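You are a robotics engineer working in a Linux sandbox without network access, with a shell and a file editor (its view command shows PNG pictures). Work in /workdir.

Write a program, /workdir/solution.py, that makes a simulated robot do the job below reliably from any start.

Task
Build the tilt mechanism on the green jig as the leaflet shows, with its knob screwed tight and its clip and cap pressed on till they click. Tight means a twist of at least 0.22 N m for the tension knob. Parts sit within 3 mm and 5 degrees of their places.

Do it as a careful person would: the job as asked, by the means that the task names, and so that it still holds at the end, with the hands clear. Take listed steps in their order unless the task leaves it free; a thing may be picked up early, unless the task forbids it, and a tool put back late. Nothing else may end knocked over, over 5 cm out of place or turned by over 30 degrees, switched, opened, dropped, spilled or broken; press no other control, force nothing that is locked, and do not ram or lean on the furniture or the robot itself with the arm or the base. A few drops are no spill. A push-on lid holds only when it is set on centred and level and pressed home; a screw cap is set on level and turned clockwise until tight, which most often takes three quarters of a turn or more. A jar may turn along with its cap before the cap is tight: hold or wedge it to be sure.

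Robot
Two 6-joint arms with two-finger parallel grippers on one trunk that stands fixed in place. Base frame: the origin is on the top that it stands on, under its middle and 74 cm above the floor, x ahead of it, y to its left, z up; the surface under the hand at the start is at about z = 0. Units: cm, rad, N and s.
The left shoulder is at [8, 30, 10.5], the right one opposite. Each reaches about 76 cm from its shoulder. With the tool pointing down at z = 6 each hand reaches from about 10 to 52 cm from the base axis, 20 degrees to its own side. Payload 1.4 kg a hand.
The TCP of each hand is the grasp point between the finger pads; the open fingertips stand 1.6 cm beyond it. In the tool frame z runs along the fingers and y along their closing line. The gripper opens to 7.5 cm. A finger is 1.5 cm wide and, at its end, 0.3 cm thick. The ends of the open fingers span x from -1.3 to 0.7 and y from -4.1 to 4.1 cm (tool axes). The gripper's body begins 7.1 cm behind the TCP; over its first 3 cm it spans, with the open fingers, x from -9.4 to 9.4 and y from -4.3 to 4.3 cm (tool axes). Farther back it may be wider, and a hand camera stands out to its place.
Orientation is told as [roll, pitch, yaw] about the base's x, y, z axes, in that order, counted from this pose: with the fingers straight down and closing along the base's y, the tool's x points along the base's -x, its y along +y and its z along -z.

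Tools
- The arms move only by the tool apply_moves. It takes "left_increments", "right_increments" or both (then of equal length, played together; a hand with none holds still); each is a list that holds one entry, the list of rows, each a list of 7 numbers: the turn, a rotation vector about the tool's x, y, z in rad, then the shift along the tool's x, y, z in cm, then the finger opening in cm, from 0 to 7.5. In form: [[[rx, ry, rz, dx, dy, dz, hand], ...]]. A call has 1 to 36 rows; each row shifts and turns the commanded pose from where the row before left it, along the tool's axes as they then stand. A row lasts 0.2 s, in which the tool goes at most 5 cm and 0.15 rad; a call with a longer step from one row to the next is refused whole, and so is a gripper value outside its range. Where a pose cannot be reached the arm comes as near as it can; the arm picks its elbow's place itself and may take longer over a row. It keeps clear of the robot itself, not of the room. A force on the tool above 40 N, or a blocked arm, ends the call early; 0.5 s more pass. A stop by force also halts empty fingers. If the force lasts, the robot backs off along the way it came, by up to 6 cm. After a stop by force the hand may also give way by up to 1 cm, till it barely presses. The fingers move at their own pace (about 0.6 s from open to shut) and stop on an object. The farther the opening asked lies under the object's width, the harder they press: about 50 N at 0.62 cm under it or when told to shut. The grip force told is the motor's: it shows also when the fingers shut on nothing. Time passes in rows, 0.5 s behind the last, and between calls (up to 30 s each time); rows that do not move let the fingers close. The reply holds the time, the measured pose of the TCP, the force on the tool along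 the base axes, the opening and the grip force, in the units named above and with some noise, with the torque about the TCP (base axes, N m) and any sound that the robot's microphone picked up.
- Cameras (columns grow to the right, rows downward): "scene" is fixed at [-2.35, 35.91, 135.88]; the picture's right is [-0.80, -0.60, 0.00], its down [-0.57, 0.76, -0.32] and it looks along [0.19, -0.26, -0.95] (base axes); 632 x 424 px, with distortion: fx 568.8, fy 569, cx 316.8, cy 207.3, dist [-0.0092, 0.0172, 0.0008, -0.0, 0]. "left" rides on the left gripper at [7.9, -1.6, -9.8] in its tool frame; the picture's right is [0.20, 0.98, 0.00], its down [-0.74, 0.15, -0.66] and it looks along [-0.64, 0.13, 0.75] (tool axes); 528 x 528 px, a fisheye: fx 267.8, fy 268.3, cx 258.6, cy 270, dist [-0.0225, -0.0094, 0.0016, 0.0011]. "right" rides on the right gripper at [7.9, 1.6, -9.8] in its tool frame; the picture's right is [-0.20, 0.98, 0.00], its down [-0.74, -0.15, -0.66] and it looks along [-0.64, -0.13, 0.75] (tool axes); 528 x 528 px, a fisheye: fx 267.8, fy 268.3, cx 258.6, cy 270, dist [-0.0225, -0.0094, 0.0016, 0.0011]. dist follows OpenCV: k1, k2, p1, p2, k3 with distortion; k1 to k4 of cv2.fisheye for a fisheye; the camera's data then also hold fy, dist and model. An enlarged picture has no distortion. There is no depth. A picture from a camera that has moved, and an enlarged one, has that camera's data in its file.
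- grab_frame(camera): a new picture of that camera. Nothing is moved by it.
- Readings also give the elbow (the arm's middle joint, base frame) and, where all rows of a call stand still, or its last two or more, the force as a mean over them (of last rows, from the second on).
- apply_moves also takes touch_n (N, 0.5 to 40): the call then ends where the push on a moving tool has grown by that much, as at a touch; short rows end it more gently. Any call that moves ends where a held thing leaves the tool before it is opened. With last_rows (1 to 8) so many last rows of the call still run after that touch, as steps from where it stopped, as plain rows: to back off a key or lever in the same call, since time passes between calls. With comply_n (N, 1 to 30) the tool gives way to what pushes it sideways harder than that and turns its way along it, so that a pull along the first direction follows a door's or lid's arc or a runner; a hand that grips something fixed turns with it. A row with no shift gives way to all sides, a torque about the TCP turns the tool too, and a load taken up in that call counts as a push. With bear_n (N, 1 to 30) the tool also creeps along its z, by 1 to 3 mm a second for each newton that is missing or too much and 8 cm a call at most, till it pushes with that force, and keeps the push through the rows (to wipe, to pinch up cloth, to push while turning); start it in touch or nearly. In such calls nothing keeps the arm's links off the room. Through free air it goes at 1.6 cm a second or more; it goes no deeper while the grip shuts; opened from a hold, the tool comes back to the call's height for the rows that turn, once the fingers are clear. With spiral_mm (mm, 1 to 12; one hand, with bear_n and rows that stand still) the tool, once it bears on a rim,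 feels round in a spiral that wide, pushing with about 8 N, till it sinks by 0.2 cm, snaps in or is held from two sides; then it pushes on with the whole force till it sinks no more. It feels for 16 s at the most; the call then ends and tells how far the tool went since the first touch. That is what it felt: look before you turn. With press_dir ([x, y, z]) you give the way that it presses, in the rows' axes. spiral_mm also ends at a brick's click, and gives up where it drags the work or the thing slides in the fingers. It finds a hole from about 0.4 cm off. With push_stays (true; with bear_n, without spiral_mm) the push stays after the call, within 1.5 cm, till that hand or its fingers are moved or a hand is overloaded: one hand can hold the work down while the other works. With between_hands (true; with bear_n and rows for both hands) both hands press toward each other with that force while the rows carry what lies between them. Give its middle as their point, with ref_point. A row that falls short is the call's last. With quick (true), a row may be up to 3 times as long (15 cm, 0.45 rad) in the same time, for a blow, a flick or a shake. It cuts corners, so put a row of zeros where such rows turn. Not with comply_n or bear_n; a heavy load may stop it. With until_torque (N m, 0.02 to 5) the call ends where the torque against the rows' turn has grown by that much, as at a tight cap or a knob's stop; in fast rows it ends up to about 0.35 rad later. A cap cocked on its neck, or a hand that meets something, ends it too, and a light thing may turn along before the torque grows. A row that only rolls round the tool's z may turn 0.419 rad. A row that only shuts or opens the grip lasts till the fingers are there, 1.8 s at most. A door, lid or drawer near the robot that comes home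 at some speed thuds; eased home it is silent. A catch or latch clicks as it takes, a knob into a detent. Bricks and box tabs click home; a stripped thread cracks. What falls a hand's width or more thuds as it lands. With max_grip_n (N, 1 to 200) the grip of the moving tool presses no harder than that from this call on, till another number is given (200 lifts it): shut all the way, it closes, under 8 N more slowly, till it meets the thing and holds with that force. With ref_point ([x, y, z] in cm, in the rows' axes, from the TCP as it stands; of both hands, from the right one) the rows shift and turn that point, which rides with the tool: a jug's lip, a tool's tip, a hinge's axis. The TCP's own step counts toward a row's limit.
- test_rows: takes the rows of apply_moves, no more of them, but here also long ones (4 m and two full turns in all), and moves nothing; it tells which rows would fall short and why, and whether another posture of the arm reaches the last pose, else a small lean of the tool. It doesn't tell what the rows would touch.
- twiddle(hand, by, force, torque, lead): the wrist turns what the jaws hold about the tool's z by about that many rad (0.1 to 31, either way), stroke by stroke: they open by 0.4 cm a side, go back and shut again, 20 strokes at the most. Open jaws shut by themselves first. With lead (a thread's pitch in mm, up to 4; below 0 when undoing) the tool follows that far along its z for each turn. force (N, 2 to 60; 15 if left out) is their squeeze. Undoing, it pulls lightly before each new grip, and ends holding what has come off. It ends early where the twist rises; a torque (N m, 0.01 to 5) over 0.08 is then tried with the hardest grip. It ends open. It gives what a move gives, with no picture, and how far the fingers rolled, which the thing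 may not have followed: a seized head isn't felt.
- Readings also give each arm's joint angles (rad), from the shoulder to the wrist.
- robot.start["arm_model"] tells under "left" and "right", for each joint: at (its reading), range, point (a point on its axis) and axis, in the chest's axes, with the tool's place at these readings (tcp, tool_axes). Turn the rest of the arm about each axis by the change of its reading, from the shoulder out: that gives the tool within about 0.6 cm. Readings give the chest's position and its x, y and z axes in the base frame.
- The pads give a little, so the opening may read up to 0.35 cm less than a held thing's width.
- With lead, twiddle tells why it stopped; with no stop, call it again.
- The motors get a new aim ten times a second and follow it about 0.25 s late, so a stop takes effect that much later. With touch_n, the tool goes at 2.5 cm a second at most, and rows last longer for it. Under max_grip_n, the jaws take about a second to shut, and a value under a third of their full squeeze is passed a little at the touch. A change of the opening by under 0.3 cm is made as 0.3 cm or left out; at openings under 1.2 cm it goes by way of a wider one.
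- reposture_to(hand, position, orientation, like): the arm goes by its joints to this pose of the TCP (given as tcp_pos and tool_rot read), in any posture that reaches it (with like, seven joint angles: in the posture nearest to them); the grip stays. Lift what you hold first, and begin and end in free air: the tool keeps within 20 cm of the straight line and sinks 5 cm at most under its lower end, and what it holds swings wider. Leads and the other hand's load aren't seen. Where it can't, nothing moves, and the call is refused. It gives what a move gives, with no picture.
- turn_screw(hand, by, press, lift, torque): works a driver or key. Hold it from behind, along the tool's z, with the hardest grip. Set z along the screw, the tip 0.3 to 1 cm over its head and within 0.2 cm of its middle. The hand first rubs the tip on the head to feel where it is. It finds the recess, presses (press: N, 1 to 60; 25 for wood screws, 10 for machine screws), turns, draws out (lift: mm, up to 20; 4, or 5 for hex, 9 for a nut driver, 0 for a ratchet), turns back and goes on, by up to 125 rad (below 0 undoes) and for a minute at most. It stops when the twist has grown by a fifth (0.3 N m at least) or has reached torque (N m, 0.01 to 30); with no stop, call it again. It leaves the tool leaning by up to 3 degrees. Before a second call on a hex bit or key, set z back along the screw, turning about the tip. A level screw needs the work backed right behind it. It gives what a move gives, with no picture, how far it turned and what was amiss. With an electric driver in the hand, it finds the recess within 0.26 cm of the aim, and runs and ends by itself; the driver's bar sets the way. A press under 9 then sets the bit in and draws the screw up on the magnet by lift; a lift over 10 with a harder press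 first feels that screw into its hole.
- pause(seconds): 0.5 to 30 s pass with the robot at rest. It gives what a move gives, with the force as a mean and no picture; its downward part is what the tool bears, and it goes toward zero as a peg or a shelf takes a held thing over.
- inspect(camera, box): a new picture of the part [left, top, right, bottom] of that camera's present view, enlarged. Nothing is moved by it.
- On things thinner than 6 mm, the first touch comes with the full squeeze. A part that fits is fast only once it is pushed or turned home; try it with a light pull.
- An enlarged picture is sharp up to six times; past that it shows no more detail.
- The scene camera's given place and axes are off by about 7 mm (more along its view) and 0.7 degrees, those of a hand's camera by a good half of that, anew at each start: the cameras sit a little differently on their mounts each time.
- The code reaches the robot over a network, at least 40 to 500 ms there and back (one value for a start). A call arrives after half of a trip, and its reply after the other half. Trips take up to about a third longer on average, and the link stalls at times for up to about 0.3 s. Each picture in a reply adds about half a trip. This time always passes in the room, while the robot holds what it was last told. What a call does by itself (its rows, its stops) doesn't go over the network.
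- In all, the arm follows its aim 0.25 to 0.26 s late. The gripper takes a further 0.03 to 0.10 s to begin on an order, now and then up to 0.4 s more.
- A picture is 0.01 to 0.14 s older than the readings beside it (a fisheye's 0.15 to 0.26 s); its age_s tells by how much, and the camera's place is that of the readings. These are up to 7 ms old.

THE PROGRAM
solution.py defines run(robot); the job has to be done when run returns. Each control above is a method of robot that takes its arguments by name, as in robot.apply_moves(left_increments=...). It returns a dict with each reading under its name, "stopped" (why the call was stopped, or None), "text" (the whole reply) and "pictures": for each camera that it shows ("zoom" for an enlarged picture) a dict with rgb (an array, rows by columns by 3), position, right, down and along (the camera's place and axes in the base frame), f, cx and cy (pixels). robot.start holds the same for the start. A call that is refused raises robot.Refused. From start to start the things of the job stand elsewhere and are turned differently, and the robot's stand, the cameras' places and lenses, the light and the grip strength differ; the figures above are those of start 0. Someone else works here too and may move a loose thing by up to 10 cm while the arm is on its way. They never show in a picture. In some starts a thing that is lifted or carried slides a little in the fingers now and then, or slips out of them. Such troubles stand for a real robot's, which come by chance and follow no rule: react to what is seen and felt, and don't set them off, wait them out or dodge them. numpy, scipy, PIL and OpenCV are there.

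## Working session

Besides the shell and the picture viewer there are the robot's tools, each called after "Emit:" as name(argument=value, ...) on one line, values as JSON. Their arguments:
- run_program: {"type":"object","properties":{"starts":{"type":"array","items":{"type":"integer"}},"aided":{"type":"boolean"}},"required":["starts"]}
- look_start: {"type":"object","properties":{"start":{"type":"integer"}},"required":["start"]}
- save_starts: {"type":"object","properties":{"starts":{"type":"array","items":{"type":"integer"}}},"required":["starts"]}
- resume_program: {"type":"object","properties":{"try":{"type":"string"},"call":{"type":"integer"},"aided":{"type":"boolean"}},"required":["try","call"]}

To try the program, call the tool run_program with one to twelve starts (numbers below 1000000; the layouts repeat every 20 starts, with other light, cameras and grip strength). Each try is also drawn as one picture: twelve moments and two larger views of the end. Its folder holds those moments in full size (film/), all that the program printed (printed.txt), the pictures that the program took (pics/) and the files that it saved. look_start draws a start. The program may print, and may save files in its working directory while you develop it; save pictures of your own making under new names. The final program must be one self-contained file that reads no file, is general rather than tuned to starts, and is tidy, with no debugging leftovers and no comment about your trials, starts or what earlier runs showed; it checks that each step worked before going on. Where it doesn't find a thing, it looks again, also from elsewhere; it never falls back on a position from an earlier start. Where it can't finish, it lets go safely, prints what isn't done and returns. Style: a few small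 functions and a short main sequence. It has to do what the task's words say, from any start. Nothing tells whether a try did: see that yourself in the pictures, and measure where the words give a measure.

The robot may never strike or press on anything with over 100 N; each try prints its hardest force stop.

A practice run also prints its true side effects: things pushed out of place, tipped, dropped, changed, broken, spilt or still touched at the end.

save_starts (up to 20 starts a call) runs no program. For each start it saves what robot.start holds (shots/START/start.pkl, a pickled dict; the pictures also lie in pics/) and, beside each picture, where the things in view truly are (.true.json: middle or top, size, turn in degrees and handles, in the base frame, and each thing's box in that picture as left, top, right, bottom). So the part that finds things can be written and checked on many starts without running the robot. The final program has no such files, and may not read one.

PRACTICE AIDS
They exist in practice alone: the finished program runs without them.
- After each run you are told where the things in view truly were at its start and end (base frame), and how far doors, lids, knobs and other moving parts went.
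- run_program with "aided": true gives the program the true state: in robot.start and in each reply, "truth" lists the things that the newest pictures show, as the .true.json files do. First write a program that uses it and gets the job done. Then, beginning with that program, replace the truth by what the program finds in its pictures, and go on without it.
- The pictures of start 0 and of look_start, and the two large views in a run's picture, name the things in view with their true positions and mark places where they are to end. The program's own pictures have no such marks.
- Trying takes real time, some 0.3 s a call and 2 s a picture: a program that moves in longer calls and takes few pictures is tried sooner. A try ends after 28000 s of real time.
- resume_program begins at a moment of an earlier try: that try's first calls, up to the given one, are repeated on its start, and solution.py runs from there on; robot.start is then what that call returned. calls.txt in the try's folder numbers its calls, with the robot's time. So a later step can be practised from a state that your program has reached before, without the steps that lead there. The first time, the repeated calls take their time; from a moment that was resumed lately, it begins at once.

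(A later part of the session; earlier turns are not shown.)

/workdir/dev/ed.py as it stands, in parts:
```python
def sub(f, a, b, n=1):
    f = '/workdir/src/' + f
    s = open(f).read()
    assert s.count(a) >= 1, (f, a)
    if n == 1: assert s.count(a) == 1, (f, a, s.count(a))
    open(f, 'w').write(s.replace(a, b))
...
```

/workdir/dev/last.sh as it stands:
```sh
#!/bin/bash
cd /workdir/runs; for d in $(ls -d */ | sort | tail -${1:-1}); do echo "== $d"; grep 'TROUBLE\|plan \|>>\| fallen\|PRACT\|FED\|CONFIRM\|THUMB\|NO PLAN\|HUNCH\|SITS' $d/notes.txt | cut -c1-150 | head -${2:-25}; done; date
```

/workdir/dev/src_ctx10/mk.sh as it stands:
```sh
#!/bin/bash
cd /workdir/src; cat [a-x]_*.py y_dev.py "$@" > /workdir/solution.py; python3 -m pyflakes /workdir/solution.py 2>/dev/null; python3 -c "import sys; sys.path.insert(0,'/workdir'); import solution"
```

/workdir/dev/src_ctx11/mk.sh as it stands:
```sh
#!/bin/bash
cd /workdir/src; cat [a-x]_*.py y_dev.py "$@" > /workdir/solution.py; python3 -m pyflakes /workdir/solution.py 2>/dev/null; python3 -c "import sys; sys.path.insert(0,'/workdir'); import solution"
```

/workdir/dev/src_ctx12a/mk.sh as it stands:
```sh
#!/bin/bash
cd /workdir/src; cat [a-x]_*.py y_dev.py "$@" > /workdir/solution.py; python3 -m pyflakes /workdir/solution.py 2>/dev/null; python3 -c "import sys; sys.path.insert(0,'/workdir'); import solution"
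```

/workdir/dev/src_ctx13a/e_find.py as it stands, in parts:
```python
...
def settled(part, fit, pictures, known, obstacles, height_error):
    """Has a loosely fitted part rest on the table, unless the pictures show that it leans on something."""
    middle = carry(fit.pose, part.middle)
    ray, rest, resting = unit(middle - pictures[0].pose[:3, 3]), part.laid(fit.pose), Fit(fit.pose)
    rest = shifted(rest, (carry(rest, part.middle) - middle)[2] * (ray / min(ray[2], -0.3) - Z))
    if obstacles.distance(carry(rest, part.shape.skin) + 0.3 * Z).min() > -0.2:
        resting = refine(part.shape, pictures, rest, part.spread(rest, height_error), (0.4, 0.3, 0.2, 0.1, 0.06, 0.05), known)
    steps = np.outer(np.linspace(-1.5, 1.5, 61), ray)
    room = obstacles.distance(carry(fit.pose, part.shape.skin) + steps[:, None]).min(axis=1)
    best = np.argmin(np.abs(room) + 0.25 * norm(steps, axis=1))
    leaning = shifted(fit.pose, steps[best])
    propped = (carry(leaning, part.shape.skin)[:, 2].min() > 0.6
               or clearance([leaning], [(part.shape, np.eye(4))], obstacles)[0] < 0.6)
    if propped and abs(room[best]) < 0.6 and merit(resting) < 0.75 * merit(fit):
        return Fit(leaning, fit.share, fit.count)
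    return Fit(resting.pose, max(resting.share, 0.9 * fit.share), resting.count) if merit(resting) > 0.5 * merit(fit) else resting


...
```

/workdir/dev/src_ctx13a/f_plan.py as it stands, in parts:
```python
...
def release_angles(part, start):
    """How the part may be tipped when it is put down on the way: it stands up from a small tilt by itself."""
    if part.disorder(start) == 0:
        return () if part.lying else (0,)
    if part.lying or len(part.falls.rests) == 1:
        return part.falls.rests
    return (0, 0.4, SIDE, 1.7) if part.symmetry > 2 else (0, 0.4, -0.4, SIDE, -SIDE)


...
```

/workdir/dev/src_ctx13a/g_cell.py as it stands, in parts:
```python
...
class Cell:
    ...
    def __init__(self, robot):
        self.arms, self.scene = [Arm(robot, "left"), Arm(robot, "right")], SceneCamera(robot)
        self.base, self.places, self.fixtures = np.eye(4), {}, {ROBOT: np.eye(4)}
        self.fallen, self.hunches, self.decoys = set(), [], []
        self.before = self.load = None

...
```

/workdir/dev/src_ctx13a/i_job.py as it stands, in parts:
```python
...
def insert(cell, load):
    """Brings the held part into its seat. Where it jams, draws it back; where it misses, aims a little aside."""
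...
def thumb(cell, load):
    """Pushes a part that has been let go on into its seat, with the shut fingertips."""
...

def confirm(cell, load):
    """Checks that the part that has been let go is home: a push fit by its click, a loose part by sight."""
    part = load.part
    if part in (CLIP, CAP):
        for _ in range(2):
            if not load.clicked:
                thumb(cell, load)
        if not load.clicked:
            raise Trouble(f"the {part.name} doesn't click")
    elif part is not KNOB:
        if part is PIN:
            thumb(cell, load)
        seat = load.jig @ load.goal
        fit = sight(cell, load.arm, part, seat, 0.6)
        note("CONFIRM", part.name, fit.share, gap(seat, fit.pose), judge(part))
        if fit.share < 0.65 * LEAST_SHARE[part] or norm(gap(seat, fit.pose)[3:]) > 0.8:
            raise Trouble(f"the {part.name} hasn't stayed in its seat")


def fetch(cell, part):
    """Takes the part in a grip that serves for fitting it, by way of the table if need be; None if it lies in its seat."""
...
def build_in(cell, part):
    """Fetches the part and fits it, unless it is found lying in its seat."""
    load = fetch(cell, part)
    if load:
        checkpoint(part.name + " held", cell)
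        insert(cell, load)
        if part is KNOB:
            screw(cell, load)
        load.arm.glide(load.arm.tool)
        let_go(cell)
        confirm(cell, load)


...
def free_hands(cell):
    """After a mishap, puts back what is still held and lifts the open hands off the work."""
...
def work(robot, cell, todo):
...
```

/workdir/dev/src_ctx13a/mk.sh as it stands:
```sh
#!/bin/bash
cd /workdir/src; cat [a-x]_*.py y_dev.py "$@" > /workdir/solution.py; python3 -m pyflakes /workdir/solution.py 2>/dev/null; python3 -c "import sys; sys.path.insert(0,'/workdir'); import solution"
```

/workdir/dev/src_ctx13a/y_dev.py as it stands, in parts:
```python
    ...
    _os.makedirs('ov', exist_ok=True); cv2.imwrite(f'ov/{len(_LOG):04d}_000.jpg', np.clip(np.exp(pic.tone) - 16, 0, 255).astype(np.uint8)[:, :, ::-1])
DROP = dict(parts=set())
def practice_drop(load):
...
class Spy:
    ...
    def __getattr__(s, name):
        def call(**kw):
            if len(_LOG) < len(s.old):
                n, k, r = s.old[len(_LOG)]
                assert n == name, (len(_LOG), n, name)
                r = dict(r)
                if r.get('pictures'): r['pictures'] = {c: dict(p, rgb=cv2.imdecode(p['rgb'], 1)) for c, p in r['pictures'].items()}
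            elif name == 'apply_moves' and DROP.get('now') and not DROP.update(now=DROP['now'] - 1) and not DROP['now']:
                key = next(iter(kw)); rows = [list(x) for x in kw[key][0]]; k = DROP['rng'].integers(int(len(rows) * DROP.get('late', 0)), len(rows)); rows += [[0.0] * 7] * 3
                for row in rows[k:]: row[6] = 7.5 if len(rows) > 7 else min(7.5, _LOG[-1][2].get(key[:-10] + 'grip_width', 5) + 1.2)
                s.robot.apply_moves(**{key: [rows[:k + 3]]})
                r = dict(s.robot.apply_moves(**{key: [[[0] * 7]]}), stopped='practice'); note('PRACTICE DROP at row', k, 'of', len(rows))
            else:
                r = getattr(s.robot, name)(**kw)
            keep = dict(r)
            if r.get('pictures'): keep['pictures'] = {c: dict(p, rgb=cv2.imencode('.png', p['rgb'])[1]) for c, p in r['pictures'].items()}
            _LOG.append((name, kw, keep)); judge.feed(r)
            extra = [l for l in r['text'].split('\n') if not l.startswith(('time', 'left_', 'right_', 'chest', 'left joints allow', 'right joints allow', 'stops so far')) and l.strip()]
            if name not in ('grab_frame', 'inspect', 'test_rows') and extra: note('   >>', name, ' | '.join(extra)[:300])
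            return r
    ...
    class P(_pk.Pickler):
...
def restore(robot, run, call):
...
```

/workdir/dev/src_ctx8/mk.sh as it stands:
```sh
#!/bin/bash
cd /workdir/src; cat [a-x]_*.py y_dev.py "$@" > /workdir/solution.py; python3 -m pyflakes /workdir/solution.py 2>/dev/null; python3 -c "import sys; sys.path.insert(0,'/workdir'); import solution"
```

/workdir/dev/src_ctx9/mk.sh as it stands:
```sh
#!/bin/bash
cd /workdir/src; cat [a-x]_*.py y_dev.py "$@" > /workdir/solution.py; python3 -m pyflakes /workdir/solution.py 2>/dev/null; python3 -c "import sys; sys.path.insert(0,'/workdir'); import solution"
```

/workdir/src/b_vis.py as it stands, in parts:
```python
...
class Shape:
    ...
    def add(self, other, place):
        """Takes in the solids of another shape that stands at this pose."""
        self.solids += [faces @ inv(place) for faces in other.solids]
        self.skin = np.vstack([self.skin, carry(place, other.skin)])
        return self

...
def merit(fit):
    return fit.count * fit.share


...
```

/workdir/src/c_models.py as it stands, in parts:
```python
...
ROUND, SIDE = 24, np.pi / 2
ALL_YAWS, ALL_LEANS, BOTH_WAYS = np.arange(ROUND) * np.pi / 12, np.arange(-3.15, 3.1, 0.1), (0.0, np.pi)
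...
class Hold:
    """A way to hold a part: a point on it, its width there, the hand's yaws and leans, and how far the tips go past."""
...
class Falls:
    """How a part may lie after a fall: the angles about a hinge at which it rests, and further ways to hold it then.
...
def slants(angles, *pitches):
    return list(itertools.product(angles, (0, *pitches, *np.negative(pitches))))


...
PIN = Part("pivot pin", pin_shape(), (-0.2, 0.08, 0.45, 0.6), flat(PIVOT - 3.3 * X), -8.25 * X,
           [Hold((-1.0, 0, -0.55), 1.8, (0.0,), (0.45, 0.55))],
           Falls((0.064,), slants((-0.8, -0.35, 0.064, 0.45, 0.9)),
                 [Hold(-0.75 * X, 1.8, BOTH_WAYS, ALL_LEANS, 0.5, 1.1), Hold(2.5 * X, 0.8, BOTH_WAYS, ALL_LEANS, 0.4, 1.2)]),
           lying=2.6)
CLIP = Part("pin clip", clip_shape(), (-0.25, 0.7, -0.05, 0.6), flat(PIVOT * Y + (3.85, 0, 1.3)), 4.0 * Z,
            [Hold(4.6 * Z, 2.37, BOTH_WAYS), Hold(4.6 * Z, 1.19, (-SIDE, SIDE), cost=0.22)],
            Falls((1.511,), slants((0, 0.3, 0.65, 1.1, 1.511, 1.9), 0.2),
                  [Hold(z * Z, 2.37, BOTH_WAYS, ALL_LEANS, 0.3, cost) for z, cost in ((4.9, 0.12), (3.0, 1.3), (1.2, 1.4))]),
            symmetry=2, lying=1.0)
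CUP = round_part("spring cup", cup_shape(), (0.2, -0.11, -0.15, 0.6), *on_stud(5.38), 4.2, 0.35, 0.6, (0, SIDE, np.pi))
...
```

Emit:
resume_program(try="037_start243", call=454)

```text
start 243: the program ran to its end; ended at 2282 s after 588 calls; force stops 0; side effects: none; picture: runs/043_start243/film.png
truly, at the start (base frame, cm): rubber stop middle [28.4, 2.9, 0.7], turned -34.0 degrees; height lever middle [30.0, 39.6, 0.7], turned 51.0 degrees; rocker housing middle [49.0, 31.4, 2.6], turned 63.0 degrees; pivot pin middle [36.7, -9.7, 2.6], turned -111.0 degrees; spring cup middle [17.9, -9.7, 0.6], turned -97.0 degrees; tension spring middle [52.4, -10.0, 2.0], turned 134.0 degrees; thrust disc middle [30.1, -22.6, 0.5], turned -167.0 degrees; pin clip middle [35.2, -14.3, 3.8], turned -111.0 degrees; tension knob middle [20.6, 6.1, 1.5], turned 1.0 degrees; knob cap middle [30.7, 24.0, 0.9], turned 63.0 degrees; pin rest middle [36.0, -12.0, 1.4], turned -111.0 degrees; mounting plate middle [41.4, 8.0, 6.6], turned -90.0 degrees; stock box middle [68.9, -38.0, 5.0], turned -92.0 degrees; tilt mechanism leaflet middle [66.8, 8.0, 13.3], turned -90.0 degrees; stock box middle [69.9, 55.0, 4.5], turned -87.0 degrees
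truly, at the end (base frame, cm): height lever middle [35.9, 12.0, 2.0], turned -90.0 degrees; rocker housing middle [41.5, 8.1, 5.4], turned -90.0 degrees; pivot pin middle [41.6, 7.5, 3.9], turned -89.0 degrees; spring cup middle [17.9, -9.7, 0.6], turned -97.0 degrees; tension spring middle [52.4, -10.0, 2.0], turned 134.0 degrees; thrust disc middle [30.1, -22.6, 0.5], turned -167.0 degrees; pin clip middle [43.8, 31.8, 2.8], turned -90.0 degrees; tension knob middle [20.6, 6.1, 1.5], turned 1.0 degrees; knob cap middle [30.7, 24.0, 0.9], turned 63.0 degrees
Trying again: the pin clip has slipped out of the fingers.
Trying again: the left arm can't reach its goal.
Trying again: the pin clip lies where no hand gets at it.
Stopped: the pin clip lies where no hand gets at it. Not fitted: pin clip.
```

Emit:
resume_program(try="037_start244", call=388)

```text
start 244: the program ran to its end; ended at 673 s after 175 calls; force stops 0; side effects: none; picture: runs/044_start244/film.png
truly, at the start (base frame, cm): rubber stop middle [51.5, 12.7, 0.7], turned 0.0 degrees; height lever middle [30.2, 36.5, 0.7], turned -77.0 degrees; rocker housing middle [32.1, 19.7, 2.6], turned 32.0 degrees; pivot pin middle [41.3, -22.5, 2.6], turned -103.0 degrees; spring cup middle [26.7, -32.5, 0.6], turned 111.0 degrees; tension spring middle [42.5, -44.1, 2.0], turned -52.0 degrees; thrust disc middle [52.7, -26.6, 0.5], turned -162.0 degrees; pin clip middle [40.3, -27.3, 3.8], turned -103.0 degrees; tension knob middle [25.0, -6.0, 1.5], turned -87.0 degrees; knob cap middle [47.2, 17.5, 0.9], turned -38.0 degrees; pin rest middle [40.8, -24.9, 1.4], turned -103.0 degrees; mounting plate middle [41.4, -2.0, 6.6], turned -90.0 degrees; stock box middle [69.9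, 45.0, 4.5], turned -87.0 degrees; stock box middle [68.9, -48.0, 5.0], turned -92.0 degrees; tilt mechanism leaflet middle [66.8, -2.0, 13.3], turned -90.0 degrees
truly, at the end (base frame, cm): rubber stop middle [41.5, 5.4, 2.0], turned -45.0 degrees; height lever middle [35.9, 2.0, 2.0], turned -90.0 degrees; rocker housing middle [41.5, -1.9, 5.4], turned -90.0 degrees; pivot pin middle [41.6, -2.5, 3.9], turned -91.0 degrees; spring cup middle [26.7, -32.5, 0.6], turned 111.0 degrees; tension spring middle [42.5, -44.1, 2.0], turned -52.0 degrees; thrust disc middle [52.7, -26.6, 0.5], turned -162.0 degrees; pin clip middle [45.3, -2.5, 4.1], turned 90.0 degrees; tension knob middle [25.0, -6.0, 1.5], turned -87.0 degrees; knob cap middle [47.2, 17.5, 0.9], turned -38.0 degrees; pin rest middle [40.9, -25.0, 1.4], turned -103.0 degrees
Trying again: the pin clip has slipped out of the fingers.
```

```bash
/workdir/dev/last.sh 4 22
```

```text
== 041_start240/
 385 plan pin clip 1.08 right 2.37 2.00 -0.19 0.45 [3.85 -0.47 1.30] [0.00 0.00 0.00] goal tilt 0.00 True
 400 PRACTICE DROP at row 12 of 19
 401 TROUBLE the pin clip has slipped out of the fingers
 406 fallen pin clip scene 0.66 42.32 2  est tilt 18.73
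 407 fallen pin clip scene 0.70 32.00 2  est tilt 19.36
 421 fallen pin clip left 0.23 27.00 1  est tilt 86.57
 448 fallen pin clip right 0.42 25.12 2  est tilt 87.21
 449 fallen pin clip right 0.18 27.65 2  est tilt 0.74
 461 HUNCH pin clip [4.46 -1.38 -0.02]
 463 plan pin clip 16.72 right 2.37 1.40 0.22 0.35 [3.85 -0.47 1.30] [0.00 0.00 0.00] goal tilt 0.00 True
 467 fallen pin clip right 0.68 31.16 2  est tilt 14.61
 510 FED pin clip -0.17 False [0.13 -0.69 0.05 -0.07 -0.37 -0.17] 
 534    >> apply_moves stopped in row 2 (right hand): the force on the tool passed its limit at 41 N (the readings are from after the stop); the comma
 534 THUMB pin clip False [-0.64 -0.51 0.94 -0.27 -0.21 -0.12] 
 561    >> apply_moves stopped in row 2 (right hand): the force on the tool passed its limit at 41 N (the readings are from after the stop); the comma
 561 THUMB pin clip False [0.49 -1.84 0.57 -0.16 -0.09 -0.04] 
 563 TROUBLE the pin clip doesn't click
 567 plan pin clip 1.56 right 2.37 2.00 0.00 0.45 [3.85 -0.47 1.30] [0.00 0.00 0.00] goal tilt 0.00 True
 600 TROUBLE the right arm can't reach its goal
 614 plan pin clip 16.51 right 2.37 1.40 0.79 0.45 [3.85 -0.47 1.30] [0.00 0.00 0.00] goal tilt 0.00 True
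 618 fallen pin clip right 0.26 36.34 1  est tilt 86.58
 620 fallen pin clip right 0.29 36.02 1  est tilt 86.59
== 042_start241/
 398 plan pin clip 1.61 left 2.37 2.00 -0.40 0.55 [3.85 -0.47 1.30] [0.00 0.00 0.00] goal tilt 0.00 True
 416 PRACTICE DROP at row 8 of 20
 417 TROUBLE the pin clip has slipped out of the fingers
 422 fallen pin clip scene 0.86 161.00 2  est tilt 103.44
 424 plan pin clip 16.47 left 2.37 1.40 -1.51 2.05 [-10.00 21.23 0.33] [0.00 0.00 0.00] goal tilt 1.51 False
 429 fallen pin clip left 0.79 107.70 2  est tilt 109.92
 457 plan pin clip 11.73 left 2.37 2.00 1.57 0.95 [3.85 -0.47 1.30] [0.00 0.00 0.00] goal tilt 0.00 True
 461 fallen pin clip left 0.71 99.00 1  est tilt 86.69
 504 FED pin clip -0.31 False [0.21 0.49 -0.09 -0.32 0.14 -0.31] 
 521    >> apply_moves heard: snap
 521 THUMB pin clip True [-1.43 -2.06 0.03 0.20 -0.21 -0.50] 
== 043_start243/
 459 plan pin clip 1.11 left 2.37 2.00 -0.36 0.45 [3.85 -0.47 1.30] [0.00 0.00 0.00] goal tilt 0.00 True
 480 PRACTICE DROP at row 14 of 18
 481 TROUBLE the pin clip has slipped out of the fingers
 487 fallen pin clip scene 0.72 46.28 2  est tilt 21.59
 489 plan pin clip 2.00 left 2.37 1.40 -0.02 0.35 [3.85 -0.47 1.30] [0.00 0.00 0.00] goal tilt 0.00 True
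 493 fallen pin clip left 0.37 42.71 2  est tilt 37.67
 495 fallen pin clip left 0.33 63.04 2  est tilt 80.58
 499 fallen pin clip scene 0.79 46.00 2  est tilt 12.66
 501 plan pin clip 1.60 left 2.37 1.40 -0.04 0.35 [3.85 -0.47 1.30] [0.00 0.00 0.00] goal tilt 0.00 True
 505 fallen pin clip left 1.00 44.00 0  est tilt 0.11
 507 plan pin clip 1.99 left 2.37 2.00 -0.03 0.35 [3.85 -0.47 1.30] [0.00 0.00 0.00] goal tilt 0.00 True
 527 TROUBLE the left arm can't reach its goal
 536 plan pin clip 16.38 left 2.37 1.40 -0.00 0.45 [3.85 -0.47 1.30] [0.00 0.00 0.00] goal tilt 0.00 True
 540 fallen pin clip left 0.49 67.49 1  est tilt 86.58
 542 fallen pin clip left 0.53 73.40 1  est tilt 86.59
 544 plan pin clip 13.96 left 2.37 2.00 0.03 1.65 [-18.00 21.23 0.33] [0.00 0.00 0.00] goal tilt 1.51 False
 548 fallen pin clip left 0.39 68.21 1  est tilt 86.55
 550 fallen pin clip left 0.40 74.96 1  est tilt 86.56
 554 fallen pin clip scene 0.32 36.76 1  est tilt 86.57
 555 fallen pin clip scene 0.22 35.35 1  est tilt 86.58
 561 fallen pin clip left 0.60 69.66 1  est tilt 86.56
 563 plan pin clip 13.97 left 2.37 2.00 -0.24 1.65 [-18.00 21.23 0.33] [0.00 0.00 0.00] goal tilt 1.51 False
== 044_start244/
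 393 plan pin clip 1.09 right 2.37 2.00 -0.23 0.45 [3.85 -0.47 1.30] [0.00 0.00 0.00] goal tilt 0.00 True
 410 PRACTICE DROP at row 5 of 16
 411 TROUBLE the pin clip has slipped out of the fingers
 416 fallen pin clip scene 0.94 137.00 2  est tilt 89.92
 418 plan pin clip 16.37 right 2.37 1.00 -0.36 1.65 [-23.96 10.04 0.33] [0.00 0.00 0.00] goal tilt 1.51 False
 422 fallen pin clip right 0.81 110.00 2  est tilt 90.88
 450 plan pin clip 11.72 left 2.37 2.00 0.79 0.95 [3.85 -0.47 1.30] [0.00 0.00 0.00] goal tilt 0.00 True
 456 fallen pin clip left 0.65 85.00 1  est tilt 86.61
 552    >> apply_moves heard: snap
 556 FED pin clip 0.09 True [0.81 -3.22 0.47 0.56 -0.01 0.09] 
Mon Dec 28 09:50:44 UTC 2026
```

```bash
cd /workdir/runs; sed -n '/^ 507 /,/^ 542 /p' 043_start243/notes.txt | cut -c1-190; echo; sed -n '/^ 467 /,/^ 620 /p' 041_start240/notes.txt | grep -v "press\|   push\|   jig" | cut -c1-190; cat ../src/d_arm.py | sed -n '55,235p'
```

```text
 507 plan pin clip 1.99 left 2.37 2.00 -0.03 0.35 [3.85 -0.47 1.30] [0.00 0.00 0.00] goal tilt 0.00 True
 511 examine pin clip left 0.82 36.00 [3.43 -0.43 0.96] -179.74 
 511 hover [-0.00 -0.00 2.00 -0.18 -0.06 0.02]
 514 sight pin clip 0.80 20.72 [-0.01 -0.00 -2.40 0.06 0.10 -0.12] 0.84
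 522 sight pin clip 0.98 43.00 [0.13 0.00 0.74 0.02 -0.08 0.07] 0.91
 524 grip 2.31 54.10 [-3.70 1.80 -0.20] [1.79 0.02 5.82]
 527    refit 0.25 31.03 [0.21 -0.06 -0.37 0.01 -0.04 0.02] slid 0.90 113.00 [0.55 -10.27 -0.02 -0.85 -0.05 0.24] TAKEN
 527 CHECKPOINT pin clip held
 527 TROUBLE the left arm can't reach its goal
 536 plan pin clip 16.38 left 2.37 1.40 -0.00 0.45 [3.85 -0.47 1.30] [0.00 0.00 0.00] goal tilt 0.00 True
 540 fallen pin clip left 0.49 67.49 1  est tilt 86.58
 541 guess pin clip 0.47 [3.15 24.01 0.33]
 542 fallen pin clip left 0.53 73.40 1  est tilt 86.59

 467 fallen pin clip right 0.68 31.16 2  est tilt 14.61
 467 hover [-5.08 -4.75 7.61 -0.23 -0.00 1.01]
 470 sight pin clip 0.69 26.18 [-0.06 -0.26 3.22 -0.13 0.08 -0.01] 0.98
 475 sight pin clip 0.62 27.92 [-0.48 -0.29 -0.67 0.05 -0.04 -0.01] 0.97
 477 grip 2.59 50.00 [0.10 -0.60 1.30] [1.78 -0.06 5.89]
 480    refit 0.23 32.93 [0.01 -0.02 -0.04 0.04 0.01 0.01] slid 0.22 31.97 [0.08 -1.71 0.01 -0.08 0.01 0.01] 
 480 CHECKPOINT pin clip held
 481 PECK pin clip [0.00 0.00 0.00]
 485    refit 0.19 54.12 [0.00 -0.12 -0.11 0.02 0.01 0.02] slid 0.21 58.84 [-0.17 -0.68 0.42 -0.02 0.05 0.03] 
 485 align miss [0.78 -0.29 0.13 0.12 -0.16 -0.10] 
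 510    refit 0.86 31.00 [-0.02 0.03 0.22 0.02 0.00 -0.00] slid 0.89 34.00 [-0.08 0.63 0.49 0.10 0.02 -0.05] 
 510 FED pin clip -0.17 False [0.13 -0.69 0.05 -0.07 -0.37 -0.17] 
 534    >> apply_moves stopped in row 2 (right hand): the force on the tool passed its limit at 41 N (the readings are from after the stop); the commanded pose is now the measured one
 534 THUMB pin clip False [-0.64 -0.51 0.94 -0.27 -0.21 -0.12] 
 561    >> apply_moves stopped in row 2 (right hand): the force on the tool passed its limit at 41 N (the readings are from after the stop); the commanded pose is now the measured one
 561 THUMB pin clip False [0.49 -1.84 0.57 -0.16 -0.09 -0.04] 
 563 TROUBLE the pin clip doesn't click
 567 plan pin clip 1.56 right 2.37 2.00 0.00 0.45 [3.85 -0.47 1.30] [0.00 0.00 0.00] goal tilt 0.00 True
 571 examine pin clip right 0.87 39.00 [3.50 -1.12 0.96] -5.10 
 571 hover [0.05 0.01 -5.10 -0.35 -0.65 -0.34]
 577 sight pin clip 0.83 38.00 [-0.02 -0.02 -1.17 -0.00 -0.24 0.08] 1.05
 587 sight pin clip 0.78 36.00 [0.03 -0.01 -2.48 -0.28 0.12 0.08] 1.13
 597 grip 2.30 50.00 [2.80 2.10 1.90] [2.01 -0.01 5.73]
 600    refit 0.06 7.61 [0.02 -0.01 0.03 0.00 -0.00 -0.00] slid 0.63 76.19 [-0.76 -12.43 0.63 -1.74 0.09 0.35] TAKEN
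 600 CHECKPOINT pin clip held
 600 TROUBLE the right arm can't reach its goal
 614 plan pin clip 16.51 right 2.37 1.40 0.79 0.45 [3.85 -0.47 1.30] [0.00 0.00 0.00] goal tilt 0.00 True
 618 fallen pin clip right 0.26 36.34 1  est tilt 86.58
 619 guess pin clip 0.16 [-11.48 -3.64 0.33]
 620 fallen pin clip right 0.29 36.02 1  est tilt 86.59
        yaw = np.arctan2(-goals[..., 0, 1], goals[..., 1, 1])
        joints = np.broadcast_to(self.rest, bearing.shape + (6,)).copy()
        joints[..., 0] = bearing * self.axes[0, 2]
        joints[..., 5] = wrap(yaw - bearing) * self.axes[5, 2]
        return joints


class Arm:
    """One arm with its hand camera. What it sees of the jig and of its own fingers corrects its poses."""

    height_error = 0.4

    def __init__(self, robot, name):
        start = robot.start
        self.robot, self.name, self.side = robot, name, 1 if name == "left" else -1
        self.chain = Chain(start["arm_model"][name], pose(start["chest position"], squared(start["chest axes"])))
        self.base, self.flaws, self.views, self.finger_fit = np.eye(4), np.zeros(24), [], None
        self.joints, self.grip, self.sounds, self.taboos = self.chain.rest, 7.5, [], []
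        self.read(start)
        self.aim = self.reading
        self.given_mount = inv(self.reading) @ camera_pose(start["pictures"][name])

    def read(self, reply):
        axes = Rotation.from_euler("xyz", reply[self.name + "_tool_rot"]).as_matrix() @ DOWN
        self.reading = pose(reply[self.name + "_tcp_pos"], axes)
        self.joints = self.chain.solve(self.reading, np.delete(reply[self.name + "_joint angles"], 2))[0]
        self.width, self.force = reply[self.name + "_grip_width"], np.array(reply[self.name + "_ft_force"])
        self.torque = np.array(reply[self.name + "_wrist_torque"])
        self.sounds += [line for line in reply["text"].splitlines() if line.startswith("heard")]
        self.reply = reply

    def forward(self, joints, flaws=None):
        """The tool's true pose: the joints have offsets and sag, and the jig is not quite where it seemed."""
        flaws = self.flaws if flaws is None else flaws
        sag = self.chain.forward(joints)[1][..., 5] * flaws[6:12]
        tool, rates = self.chain.forward(joints + flaws[:6] + sag)
        return nudged(self.base, flaws[18:]) @ tool, rates

    def mount(self, flaws=None):
        flaws = self.flaws if flaws is None else flaws
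        return inv(nudged(np.eye(4), flaws[12:18])) @ self.given_mount

    @property
    def tool(self):
        return self.forward(self.joints)[0]

    def solve(self, goals, joints=None):
        return self.chain.solve(goals, self.chain.seeds(inv(self.base) @ goals) if joints is None else joints, self.forward)

    def elbow_room(self, joints, load=()):
        """How far the hand, its camera and its load stay from the upper arm, and the forearm from the mast."""
        points, _, tools = self.chain.links(joints)
        shoulder, elbow, wrist = (points[..., joint, :] for joint in (1, 2, 4))
        upper = np.concatenate([np.linspace(shoulder - 6 * Z, shoulder, 3), np.linspace(shoulder, elbow, 8)])
        upper = ((upper - tools[..., :3, 3])[..., None, :] @ tools[..., :3, :3])[..., 0, :]
        return np.min([hand_shape(6.0, self.side).distance(upper).min(axis=0) - 4.0,
                       camera_shape(self.side).distance(upper).min(axis=0) - 3.0,
                       norm(np.linspace(elbow, wrist, 8)[..., :2], axis=-1).min(axis=0) - 9,
                       *(shape.distance(carry(inv(place), upper)).min(axis=0) - 5.5 for shape, place in load)], axis=0)

    def reach(self, goals, joints=None):
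        """Like solve, with less slack near a straight elbow, near the robot's body and near poses that have failed."""
        joints, slack = self.solve(goals, joints)
        novelty = [norm(gap(taboo, goals) * [12, 12, 12, 1, 1, 1], axis=-1) / 50 for taboo in self.taboos]
        return joints, np.min([slack, joints[..., 2] - 0.33, self.elbow_room(joints) / 20, *novelty], axis=0)

    def calibrate(self):
        """Fits the flaws to all views of the jig and to the view of the fingers."""
        def misses(scaled):
            flaws, result = scaled * FLAW_SPREAD, [scaled]
            if self.views:
                joints, cameras = (np.array(column) for column in zip(*self.views))
                result.append((gap(self.forward(joints, flaws)[0], cameras @ inv(self.mount(flaws))) / VIEW_SPREAD).ravel())
            if self.finger_fit:
                weights = np.linalg.cholesky(inv(self.finger_fit.covariance + np.diag(VIEW_SPREAD / 10) ** 2)).T
                result.append(weights @ gap(nudged(np.eye(4), flaws[12:18]), self.finger_fit.pose))
            return np.concatenate(result)
        self.flaws = least_squares(misses, self.flaws / FLAW_SPREAD, loss="soft_l1", f_scale=3.0, max_nfev=20).x * FLAW_SPREAD

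    def look(self, point=None, radius=0.0):
        tool = self.tool
        hand = (hand_shape(round(self.width, 1), self.side), tool)
        return shoot(self.robot, self.name, tool @ self.mount(), point, radius, [hand])

    def rest(self, seconds=0.5):
        self.read(self.robot.pause(seconds=seconds))

    def row_to(self, aim):
        """The row that takes the commanded pose to aim, rounded as the robot takes it."""
        step = inv(self.aim) @ aim
        turn, shift = rotvec(step).round(3), step[:3, 3].round(2)
        self.aim = self.aim @ pose(shift, rot(turn))
        return [*turn.tolist(), *shift.tolist(), self.grip]

    def can_take(self, tools):
        """Asks the robot whether the arm can go through these poses; if not, it keeps away from them from now on."""
        aim, postures = self.aim, self.solve(np.array(tools))[0]
        postures = np.vstack([np.linspace(self.joints, postures[0], 16)[1:-1], postures])
        rows = [self.row_to(tool) for tool in self.chain.forward(postures)[0]]
        self.aim = aim
        if "body" in self.robot.test_rows(**{self.name + "_increments": [rows]})["text"]:
            self.taboos += tools
            note("TABOO", self.name, tools[0][:3, 3])
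            return False
        return True

    def play(self, aims, **options):
        """Leads the commanded pose through these nominal poses; tells whether the tool has followed it all the way."""
        rows, passed = [], [self.aim]
        for aim in aims:
            start, step = self.aim, gap(self.aim, aim)
            count = int(max(norm(step[:3]) / 0.145, norm(step[3:]) / 4.5)) + 1
            for row in range(count):
                rows.append(self.row_to(nudged(start, step * (row + 1) / count)))
                passed.append(self.aim)
        for first in range(0, len(rows), 36):
            self.read(self.robot.apply_moves(**{self.name + "_increments": [rows[first:first + 36]]}, **options))
            if not self.has_followed(passed[first:first + 37]):
                return False
        return True

    def has_followed(self, aims):
        """Whether the last call has led the tool through these poses. Notes where the commanded pose has got to."""
        short = SHORTFALL.search(self.reply["text"])
        if self.reply["stopped"]:
            self.aim = self.reading
            return False
        if short:
            row, cm, rad = int(short[1]), float(short[2]), float(short[3])
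            turn, shift = gap(aims[row], aims[row - 1]).reshape(2, 3)
            self.aim = nudged(aims[row], np.r_[unit(turn) * min(rad, norm(turn)), unit(shift) * min(cm, norm(shift))])
            self.rest()
            self.taboos.append(self.tool)
            return False
        self.aim = aims[-1]
        return np.abs(gap(self.aim, self.reading) * [20, 20, 20, 1, 1, 1]).max() < 3.0

    def swing(self, postures, pace=3.0):
        """Goes through these postures, straight in the joints."""
        aims, here = [], self.chain.solve(self.aim, self.joints)[0]
        for posture in postures:
            probe = self.chain.forward(np.linspace(here, posture, 13))[0]
            steps = gap(probe[:-1], probe[1:])
            count = 12 * max(norm(steps[:, :3], axis=1).max() / 0.11, norm(steps[:, 3:], axis=1).max() / pace)
            aims += list(self.chain.forward(np.linspace(here, posture, int(count) + 2)[1:])[0])
            here = posture
        return self.play(aims)

    def trace(self, tools, **options):
        """Leads the tool through these true poses, one to a row."""
        return self.play(self.chain.forward(self.solve(tools, np.tile(self.joints, (len(tools), 1)))[0])[0], **options)

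    def error(self, goal):
        """The step from the pose that is read now to the one that would be read at the goal."""
        return gap(self.reading, self.chain.forward(self.solve(goal, self.joints)[0])[0])

    def move(self, step, pace=1.5, **options):
        count = int(max(norm(step[3:]) / pace, norm(step[:3]) / 0.08)) + 1
        return self.play([nudged(self.aim, step * row / count) for row in range(1, count + 1)], **options)

    def glide(self, goal, pace=1.5, **options):
        """Goes straight to the goal, leaving behind whatever the arm pressed with."""
        return self.move(self.error(goal) + gap(self.aim, self.reading), pace, **options)

    def settle(self, goal, within=0.1, weights=np.ones(3), pace=1.5):
        """Glides to the goal and makes up for the joints' friction, in half steps since they stick and slip."""
        free = norm(self.error(goal)[3:]) < 0.4 or self.glide(goal, pace)
        for _ in range(7):
            error = self.error(goal)
            if self.force[2] > TOUCH:
                error[5] = max(error[5], 0)
            if not free or norm(error * np.r_[4, 4, 4, weights]) < within or self.force[2] > 1.6 * TOUCH:
                break
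            free = self.move(0.55 * error)
        return free

    def fingers(self, opening, **options):
        self.grip = float(np.clip(opening, 0, 7.5))
        return self.play([self.aim], **options)
```

```bash
cd /workdir; PYTHONPATH=dev python3 - <<'E'
from ed import *
sub('c_models.py','''            Falls((1.511,), slants((0, 0.3, 0.65, 1.1, 1.511, 1.9), 0.2),
                  [Hold(z * Z, 2.37, BOTH_WAYS, ALL_LEANS, 0.3, cost) for z, cost in ((4.9, 0.12), (3.0, 1.3), (1.2, 1.4))]),
''','''            Falls((1.511, 0), slants((0, 0.3, 0.65, 1.1, 1.511, 1.9), 0.2) + slants((0,), 1.1, SIDE),
                  [Hold(z * Z, 2.37, BOTH_WAYS, ALL_LEANS, 0.3, cost) for z, cost in ((4.9, 0.12), (3.0, 1.3), (1.2, 1.4))]
                  + [Hold(5.0 * Z, 1.19, (-SIDE, SIDE), ALL_LEANS, 0.5, 0.3)]),
''')
sub('f_plan.py','''        return part.falls.rests
''','''        return part.falls.rests[:1]
''')
sub('e_find.py','''    if propped and abs(room[best]) < 0.6 and merit(resting) < 0.75 * merit(fit):
''','''    if abs(room[best]) < 0.6 and merit(resting) < (0.75 if propped else 0.5 * (fit.share > 0.75)) * merit(fit):
''')
sub('g_cell.py','''        self.fallen, self.hunches, self.decoys = set(), [], []
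''','''        self.fallen, self.hunches, self.decoys, self.fitted = set(), [], [], {}
''')
sub('i_job.py','''    """Fetches the part and fits it, unless it is found lying in its seat."""
    load = fetch(cell, part)
''','''    """Fetches the part and fits it, unless it is found lying in its seat. A mishap with the clip may have shifted the pin."""
    if part is CLIP and part in cell.fallen:
        thumb(cell, cell.fitted[PIN])
    load = fetch(cell, part)
''')
sub('i_job.py','''        confirm(cell, load)

''','''        confirm(cell, load)
        cell.fitted[part] = load

''')
sub('y_dev.py','''        def call(**kw):
''','''        def call(**kw):
            if len(_LOG) > CAP_CALLS[0]: raise SystemError('dev cap')
''')
sub('y_dev.py','''DROP = dict(parts=set())''','''DROP = dict(parts=set()); CAP_CALLS = [1800]''')
E
cd src; ./mk.sh z_all.py; cd ..; timeout 500 python3 - <<'E'
import sys; sys.argv=sys.argv[:1]; sys.path.insert(0,'/workdir/dev')
from kc import *
from multiprocessing import Pool
fs=sorted(glob.glob('/workdir/runs/034_start19[128]/cases/*.pkl'))
with Pool(2) as P:
    for r in P.map(one,fs,1):
        if r: print(*r,'WRONG'*int(r[8]>1 or abs(r[3]-r[4])>15))
E
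grep CHECKPOINT runs/043_start243/notes.txt runs/037_start243/notes.txt runs/037_start240/notes.txt | grep "pin"; sed -n '525,538p' runs/043_start243/calls.txt | cut -c1-120
```

```text
034_start191:0397 scene [1.1 0.6 5.9] 86 87 0.93 131 2 0.1 5 
034_start191:0404 hand [1.1 0.6 5.9] 86 86 0.78 116 2 0.2 6 
034_start191:0431 hand [-17.7  12.3   0.5] 86 87 0.65 89 1 0.4 6 
034_start192:0830 scene [-17.6 -17.6   2.2] 90 89 0.75 90 2 0.5 6 
034_start192:0836 hand [-17.6 -17.6   2.2] 90 62 0.52 56 2 2.3 6 WRONG
034_start192:0842 hand [-17.6 -17.6   2.2] 90 98 0.58 56 2 1.6 6 WRONG
034_start192:0874 scene [-15.6 -19.5   2.2] 90 59 0.34 52 2 2.0 5 WRONG
034_start192:0892 hand [-15.6 -19.5   2.2] 90 107 0.32 44 2 1.2 6 WRONG
034_start192:0922 scene [-15.6 -19.5   2.2] 90 80 0.35 55 2 2.0 5 WRONG
034_start192:0928 hand [-15.6 -19.5   2.2] 90 4 0.46 49 0 2.5 6 WRONG
034_start192:0934 hand [-15.6 -19.5   2.2] 90 10 0.61 65 2 0.6 5 WRONG
034_start192:0952 scene [-15.6 -19.5   2.2] 90 87 0.41 39 2 0.8 5 
034_start192:0958 hand [-15.6 -19.5   2.2] 90 91 0.44 48 2 0.4 5 
034_start192:0964 hand [-15.6 -19.5   2.2] 90 9 0.46 89 2 2.3 6 WRONG
034_start192:0970 hand [-15.6 -19.5   2.2] 90 89 0.52 99 2 0.5 5 
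034_start192:0991 hand [-14.7 -19.2   2.2] 90 91 0.5 97 2 0.3 6 
034_start192:1008 scene [-14.4 -19.2   2.2] 90 18 0.33 66 2 2.2 6 WRONG
034_start192:1014 hand [-14.4 -19.2   2.2] 90 5 0.53 63 2 0.8 6 WRONG
034_start192:1048 hand [-14.2  19.3   2.2] 90 0 0.38 64 1 0.9 6 WRONG
034_start192:1080 hand [-18.5  15.1   2.2] 90 87 0.4 54 1 2.1 6 WRONG
034_start192:1110 scene [-18.2  13.5   2.2] 90 0 0.65 36 1 0.9 6 WRONG
034_start192:1116 hand [-18.2  13.5   2.2] 90 87 0.38 52 1 2.0 6 WRONG
034_start198:0739 scene [ -2.  -22.    2.3] 64 69 0.86 124 2 0.2 6 
034_start198:0745 hand [ -2.  -22.    2.3] 64 63 0.8 116 2 0.5 6 
034_start198:0751 hand [ -2.  -22.    2.3] 64 62 0.66 86 2 0.2 6 
034_start198:0786 hand [-22.    7.3   0.5] 86 87 0.68 98 1 0.4 6 
runs/043_start243/notes.txt: 454 CHECKPOINT pin clip
runs/043_start243/notes.txt: 480 CHECKPOINT pin clip held
runs/043_start243/notes.txt: 527 CHECKPOINT pin clip held
runs/037_start243/notes.txt: 371 CHECKPOINT pivot pin
runs/037_start243/notes.txt: 395 CHECKPOINT pivot pin held
runs/037_start243/notes.txt: 454 CHECKPOINT pin clip
runs/037_start243/notes.txt: 477 CHECKPOINT pin clip held
runs/037_start240/notes.txt: 300 CHECKPOINT pivot pin
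runs/037_start240/notes.txt: 321 CHECKPOINT pivot pin held
runs/037_start240/notes.txt: 380 CHECKPOINT pin clip
runs/037_start240/notes.txt: 409 CHECKPOINT pin clip held
525 776.7 s pause
526 778.4 s apply_moves
527 779.7 s pause
528 780.0 s inspect
529 781.8 s apply_moves
530 785.2 s apply_moves
531 786.5 s apply_moves
532 787.7 s apply_moves
533 788.8 s apply_moves
534 790.6 s apply_moves
535 792.3 s apply_moves
536 802.3 s test_rows
537 802.6 s test_rows
538 803.7 s apply_moves
```

```bash
cd /workdir; python3 - <<'E'
import cv2,numpy as np
ims=[cv2.resize(cv2.imread(f'/tmp/kc/034_start192:{n}.jpg'),(400,400)) for n in ('0830','0836','0874','0970','1048','1110')]
cv2.imwrite('pics/a.png',np.vstack([np.hstack(ims[:3]),np.hstack(ims[3:])]))
E
```

```text
(no output)
```

View /workdir/pics/a.png

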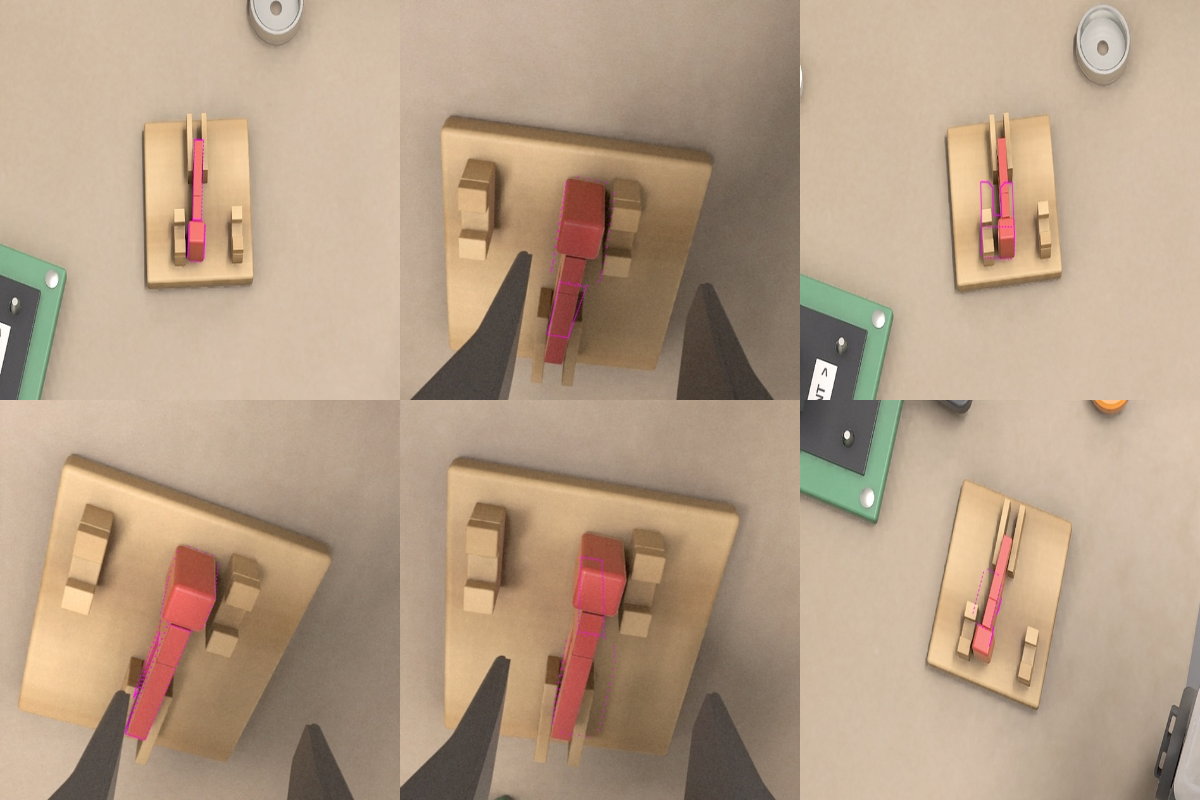

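```bash
cd /workdir/src; cat > z_res.py <<'E'

def job(robot):
    old, = restore(robot, '037_start243', 395); del _LOG[:]
    cell, = restore(robot, '043_start243', 527); CAP_CALLS[0] = 527 + 260
    pin = old.load; pin.arm = [a for a in cell.arms if a.name == pin.arm.name][0]; cell.fitted = {PIN: pin}
    cell.fallen.add(CLIP); free_hands(cell); work(robot, cell, [CLIP])
E
./mk.sh z_res.py
```

```text
(no output)
```

Emit:
resume_program(try="043_start243", call=528)

```text
start 243: the program ran to its end; ended at 921 s after 95 calls; force stops 0; side effects: none; picture: runs/045_start243/film.png
truly, at the start (base frame, cm): rubber stop middle [28.4, 2.9, 0.7], turned -34.0 degrees; height lever middle [30.0, 39.6, 0.7], turned 51.0 degrees; rocker housing middle [49.0, 31.4, 2.6], turned 63.0 degrees; pivot pin middle [36.7, -9.7, 2.6], turned -111.0 degrees; spring cup middle [17.9, -9.7, 0.6], turned -97.0 degrees; tension spring middle [52.4, -10.0, 2.0], turned 134.0 degrees; thrust disc middle [30.1, -22.6, 0.5], turned -167.0 degrees; pin clip middle [35.2, -14.3, 3.8], turned -111.0 degrees; tension knob middle [20.6, 6.1, 1.5], turned 1.0 degrees; knob cap middle [30.7, 24.0, 0.9], turned 63.0 degrees; pin rest middle [36.0, -12.0, 1.4], turned -111.0 degrees; mounting plate middle [41.4, 8.0, 6.6], turned -90.0 degrees; stock box middle [68.9, -38.0, 5.0], turned -92.0 degrees; tilt mechanism leaflet middle [66.8, 8.0, 13.3], turned -90.0 degrees; stock box middle [69.9, 55.0, 4.5], turned -87.0 degrees
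truly, at the end (base frame, cm): height lever middle [35.9, 12.0, 2.0], turned -90.0 degrees; rocker housing middle [41.5, 8.1, 5.4], turned -90.0 degrees; pivot pin middle [41.5, 7.5, 3.9], turned -90.0 degrees; spring cup middle [17.9, -9.7, 0.6], turned -97.0 degrees; tension spring middle [52.4, -10.0, 2.0], turned 134.0 degrees; thrust disc middle [30.1, -22.6, 0.5], turned -167.0 degrees; pin clip middle [45.3, 7.5, 4.1], turned -89.0 degrees; tension knob middle [20.6, 6.1, 1.5], turned 1.0 degrees; knob cap middle [30.7, 24.0, 0.9], turned 63.0 degrees
```

```bash
/workdir/dev/last.sh 1 30
```

```text
== 045_start243/
 559 THUMB pivot pin False [0.09 4.52 -0.74 0.16 0.02 0.03] 
 563 plan pin clip 7.97 left 2.37 2.00 -0.00 0.35 [3.85 -0.47 1.30] [0.00 0.00 0.00] goal tilt 0.00 True
 567 fallen pin clip left 0.84 127.00 1  est tilt 0.43
 613    >> apply_moves heard: snap
 617 FED pin clip 0.03 True [0.01 -0.97 0.01 0.07 0.03 0.03] 
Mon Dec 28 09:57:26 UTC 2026
```

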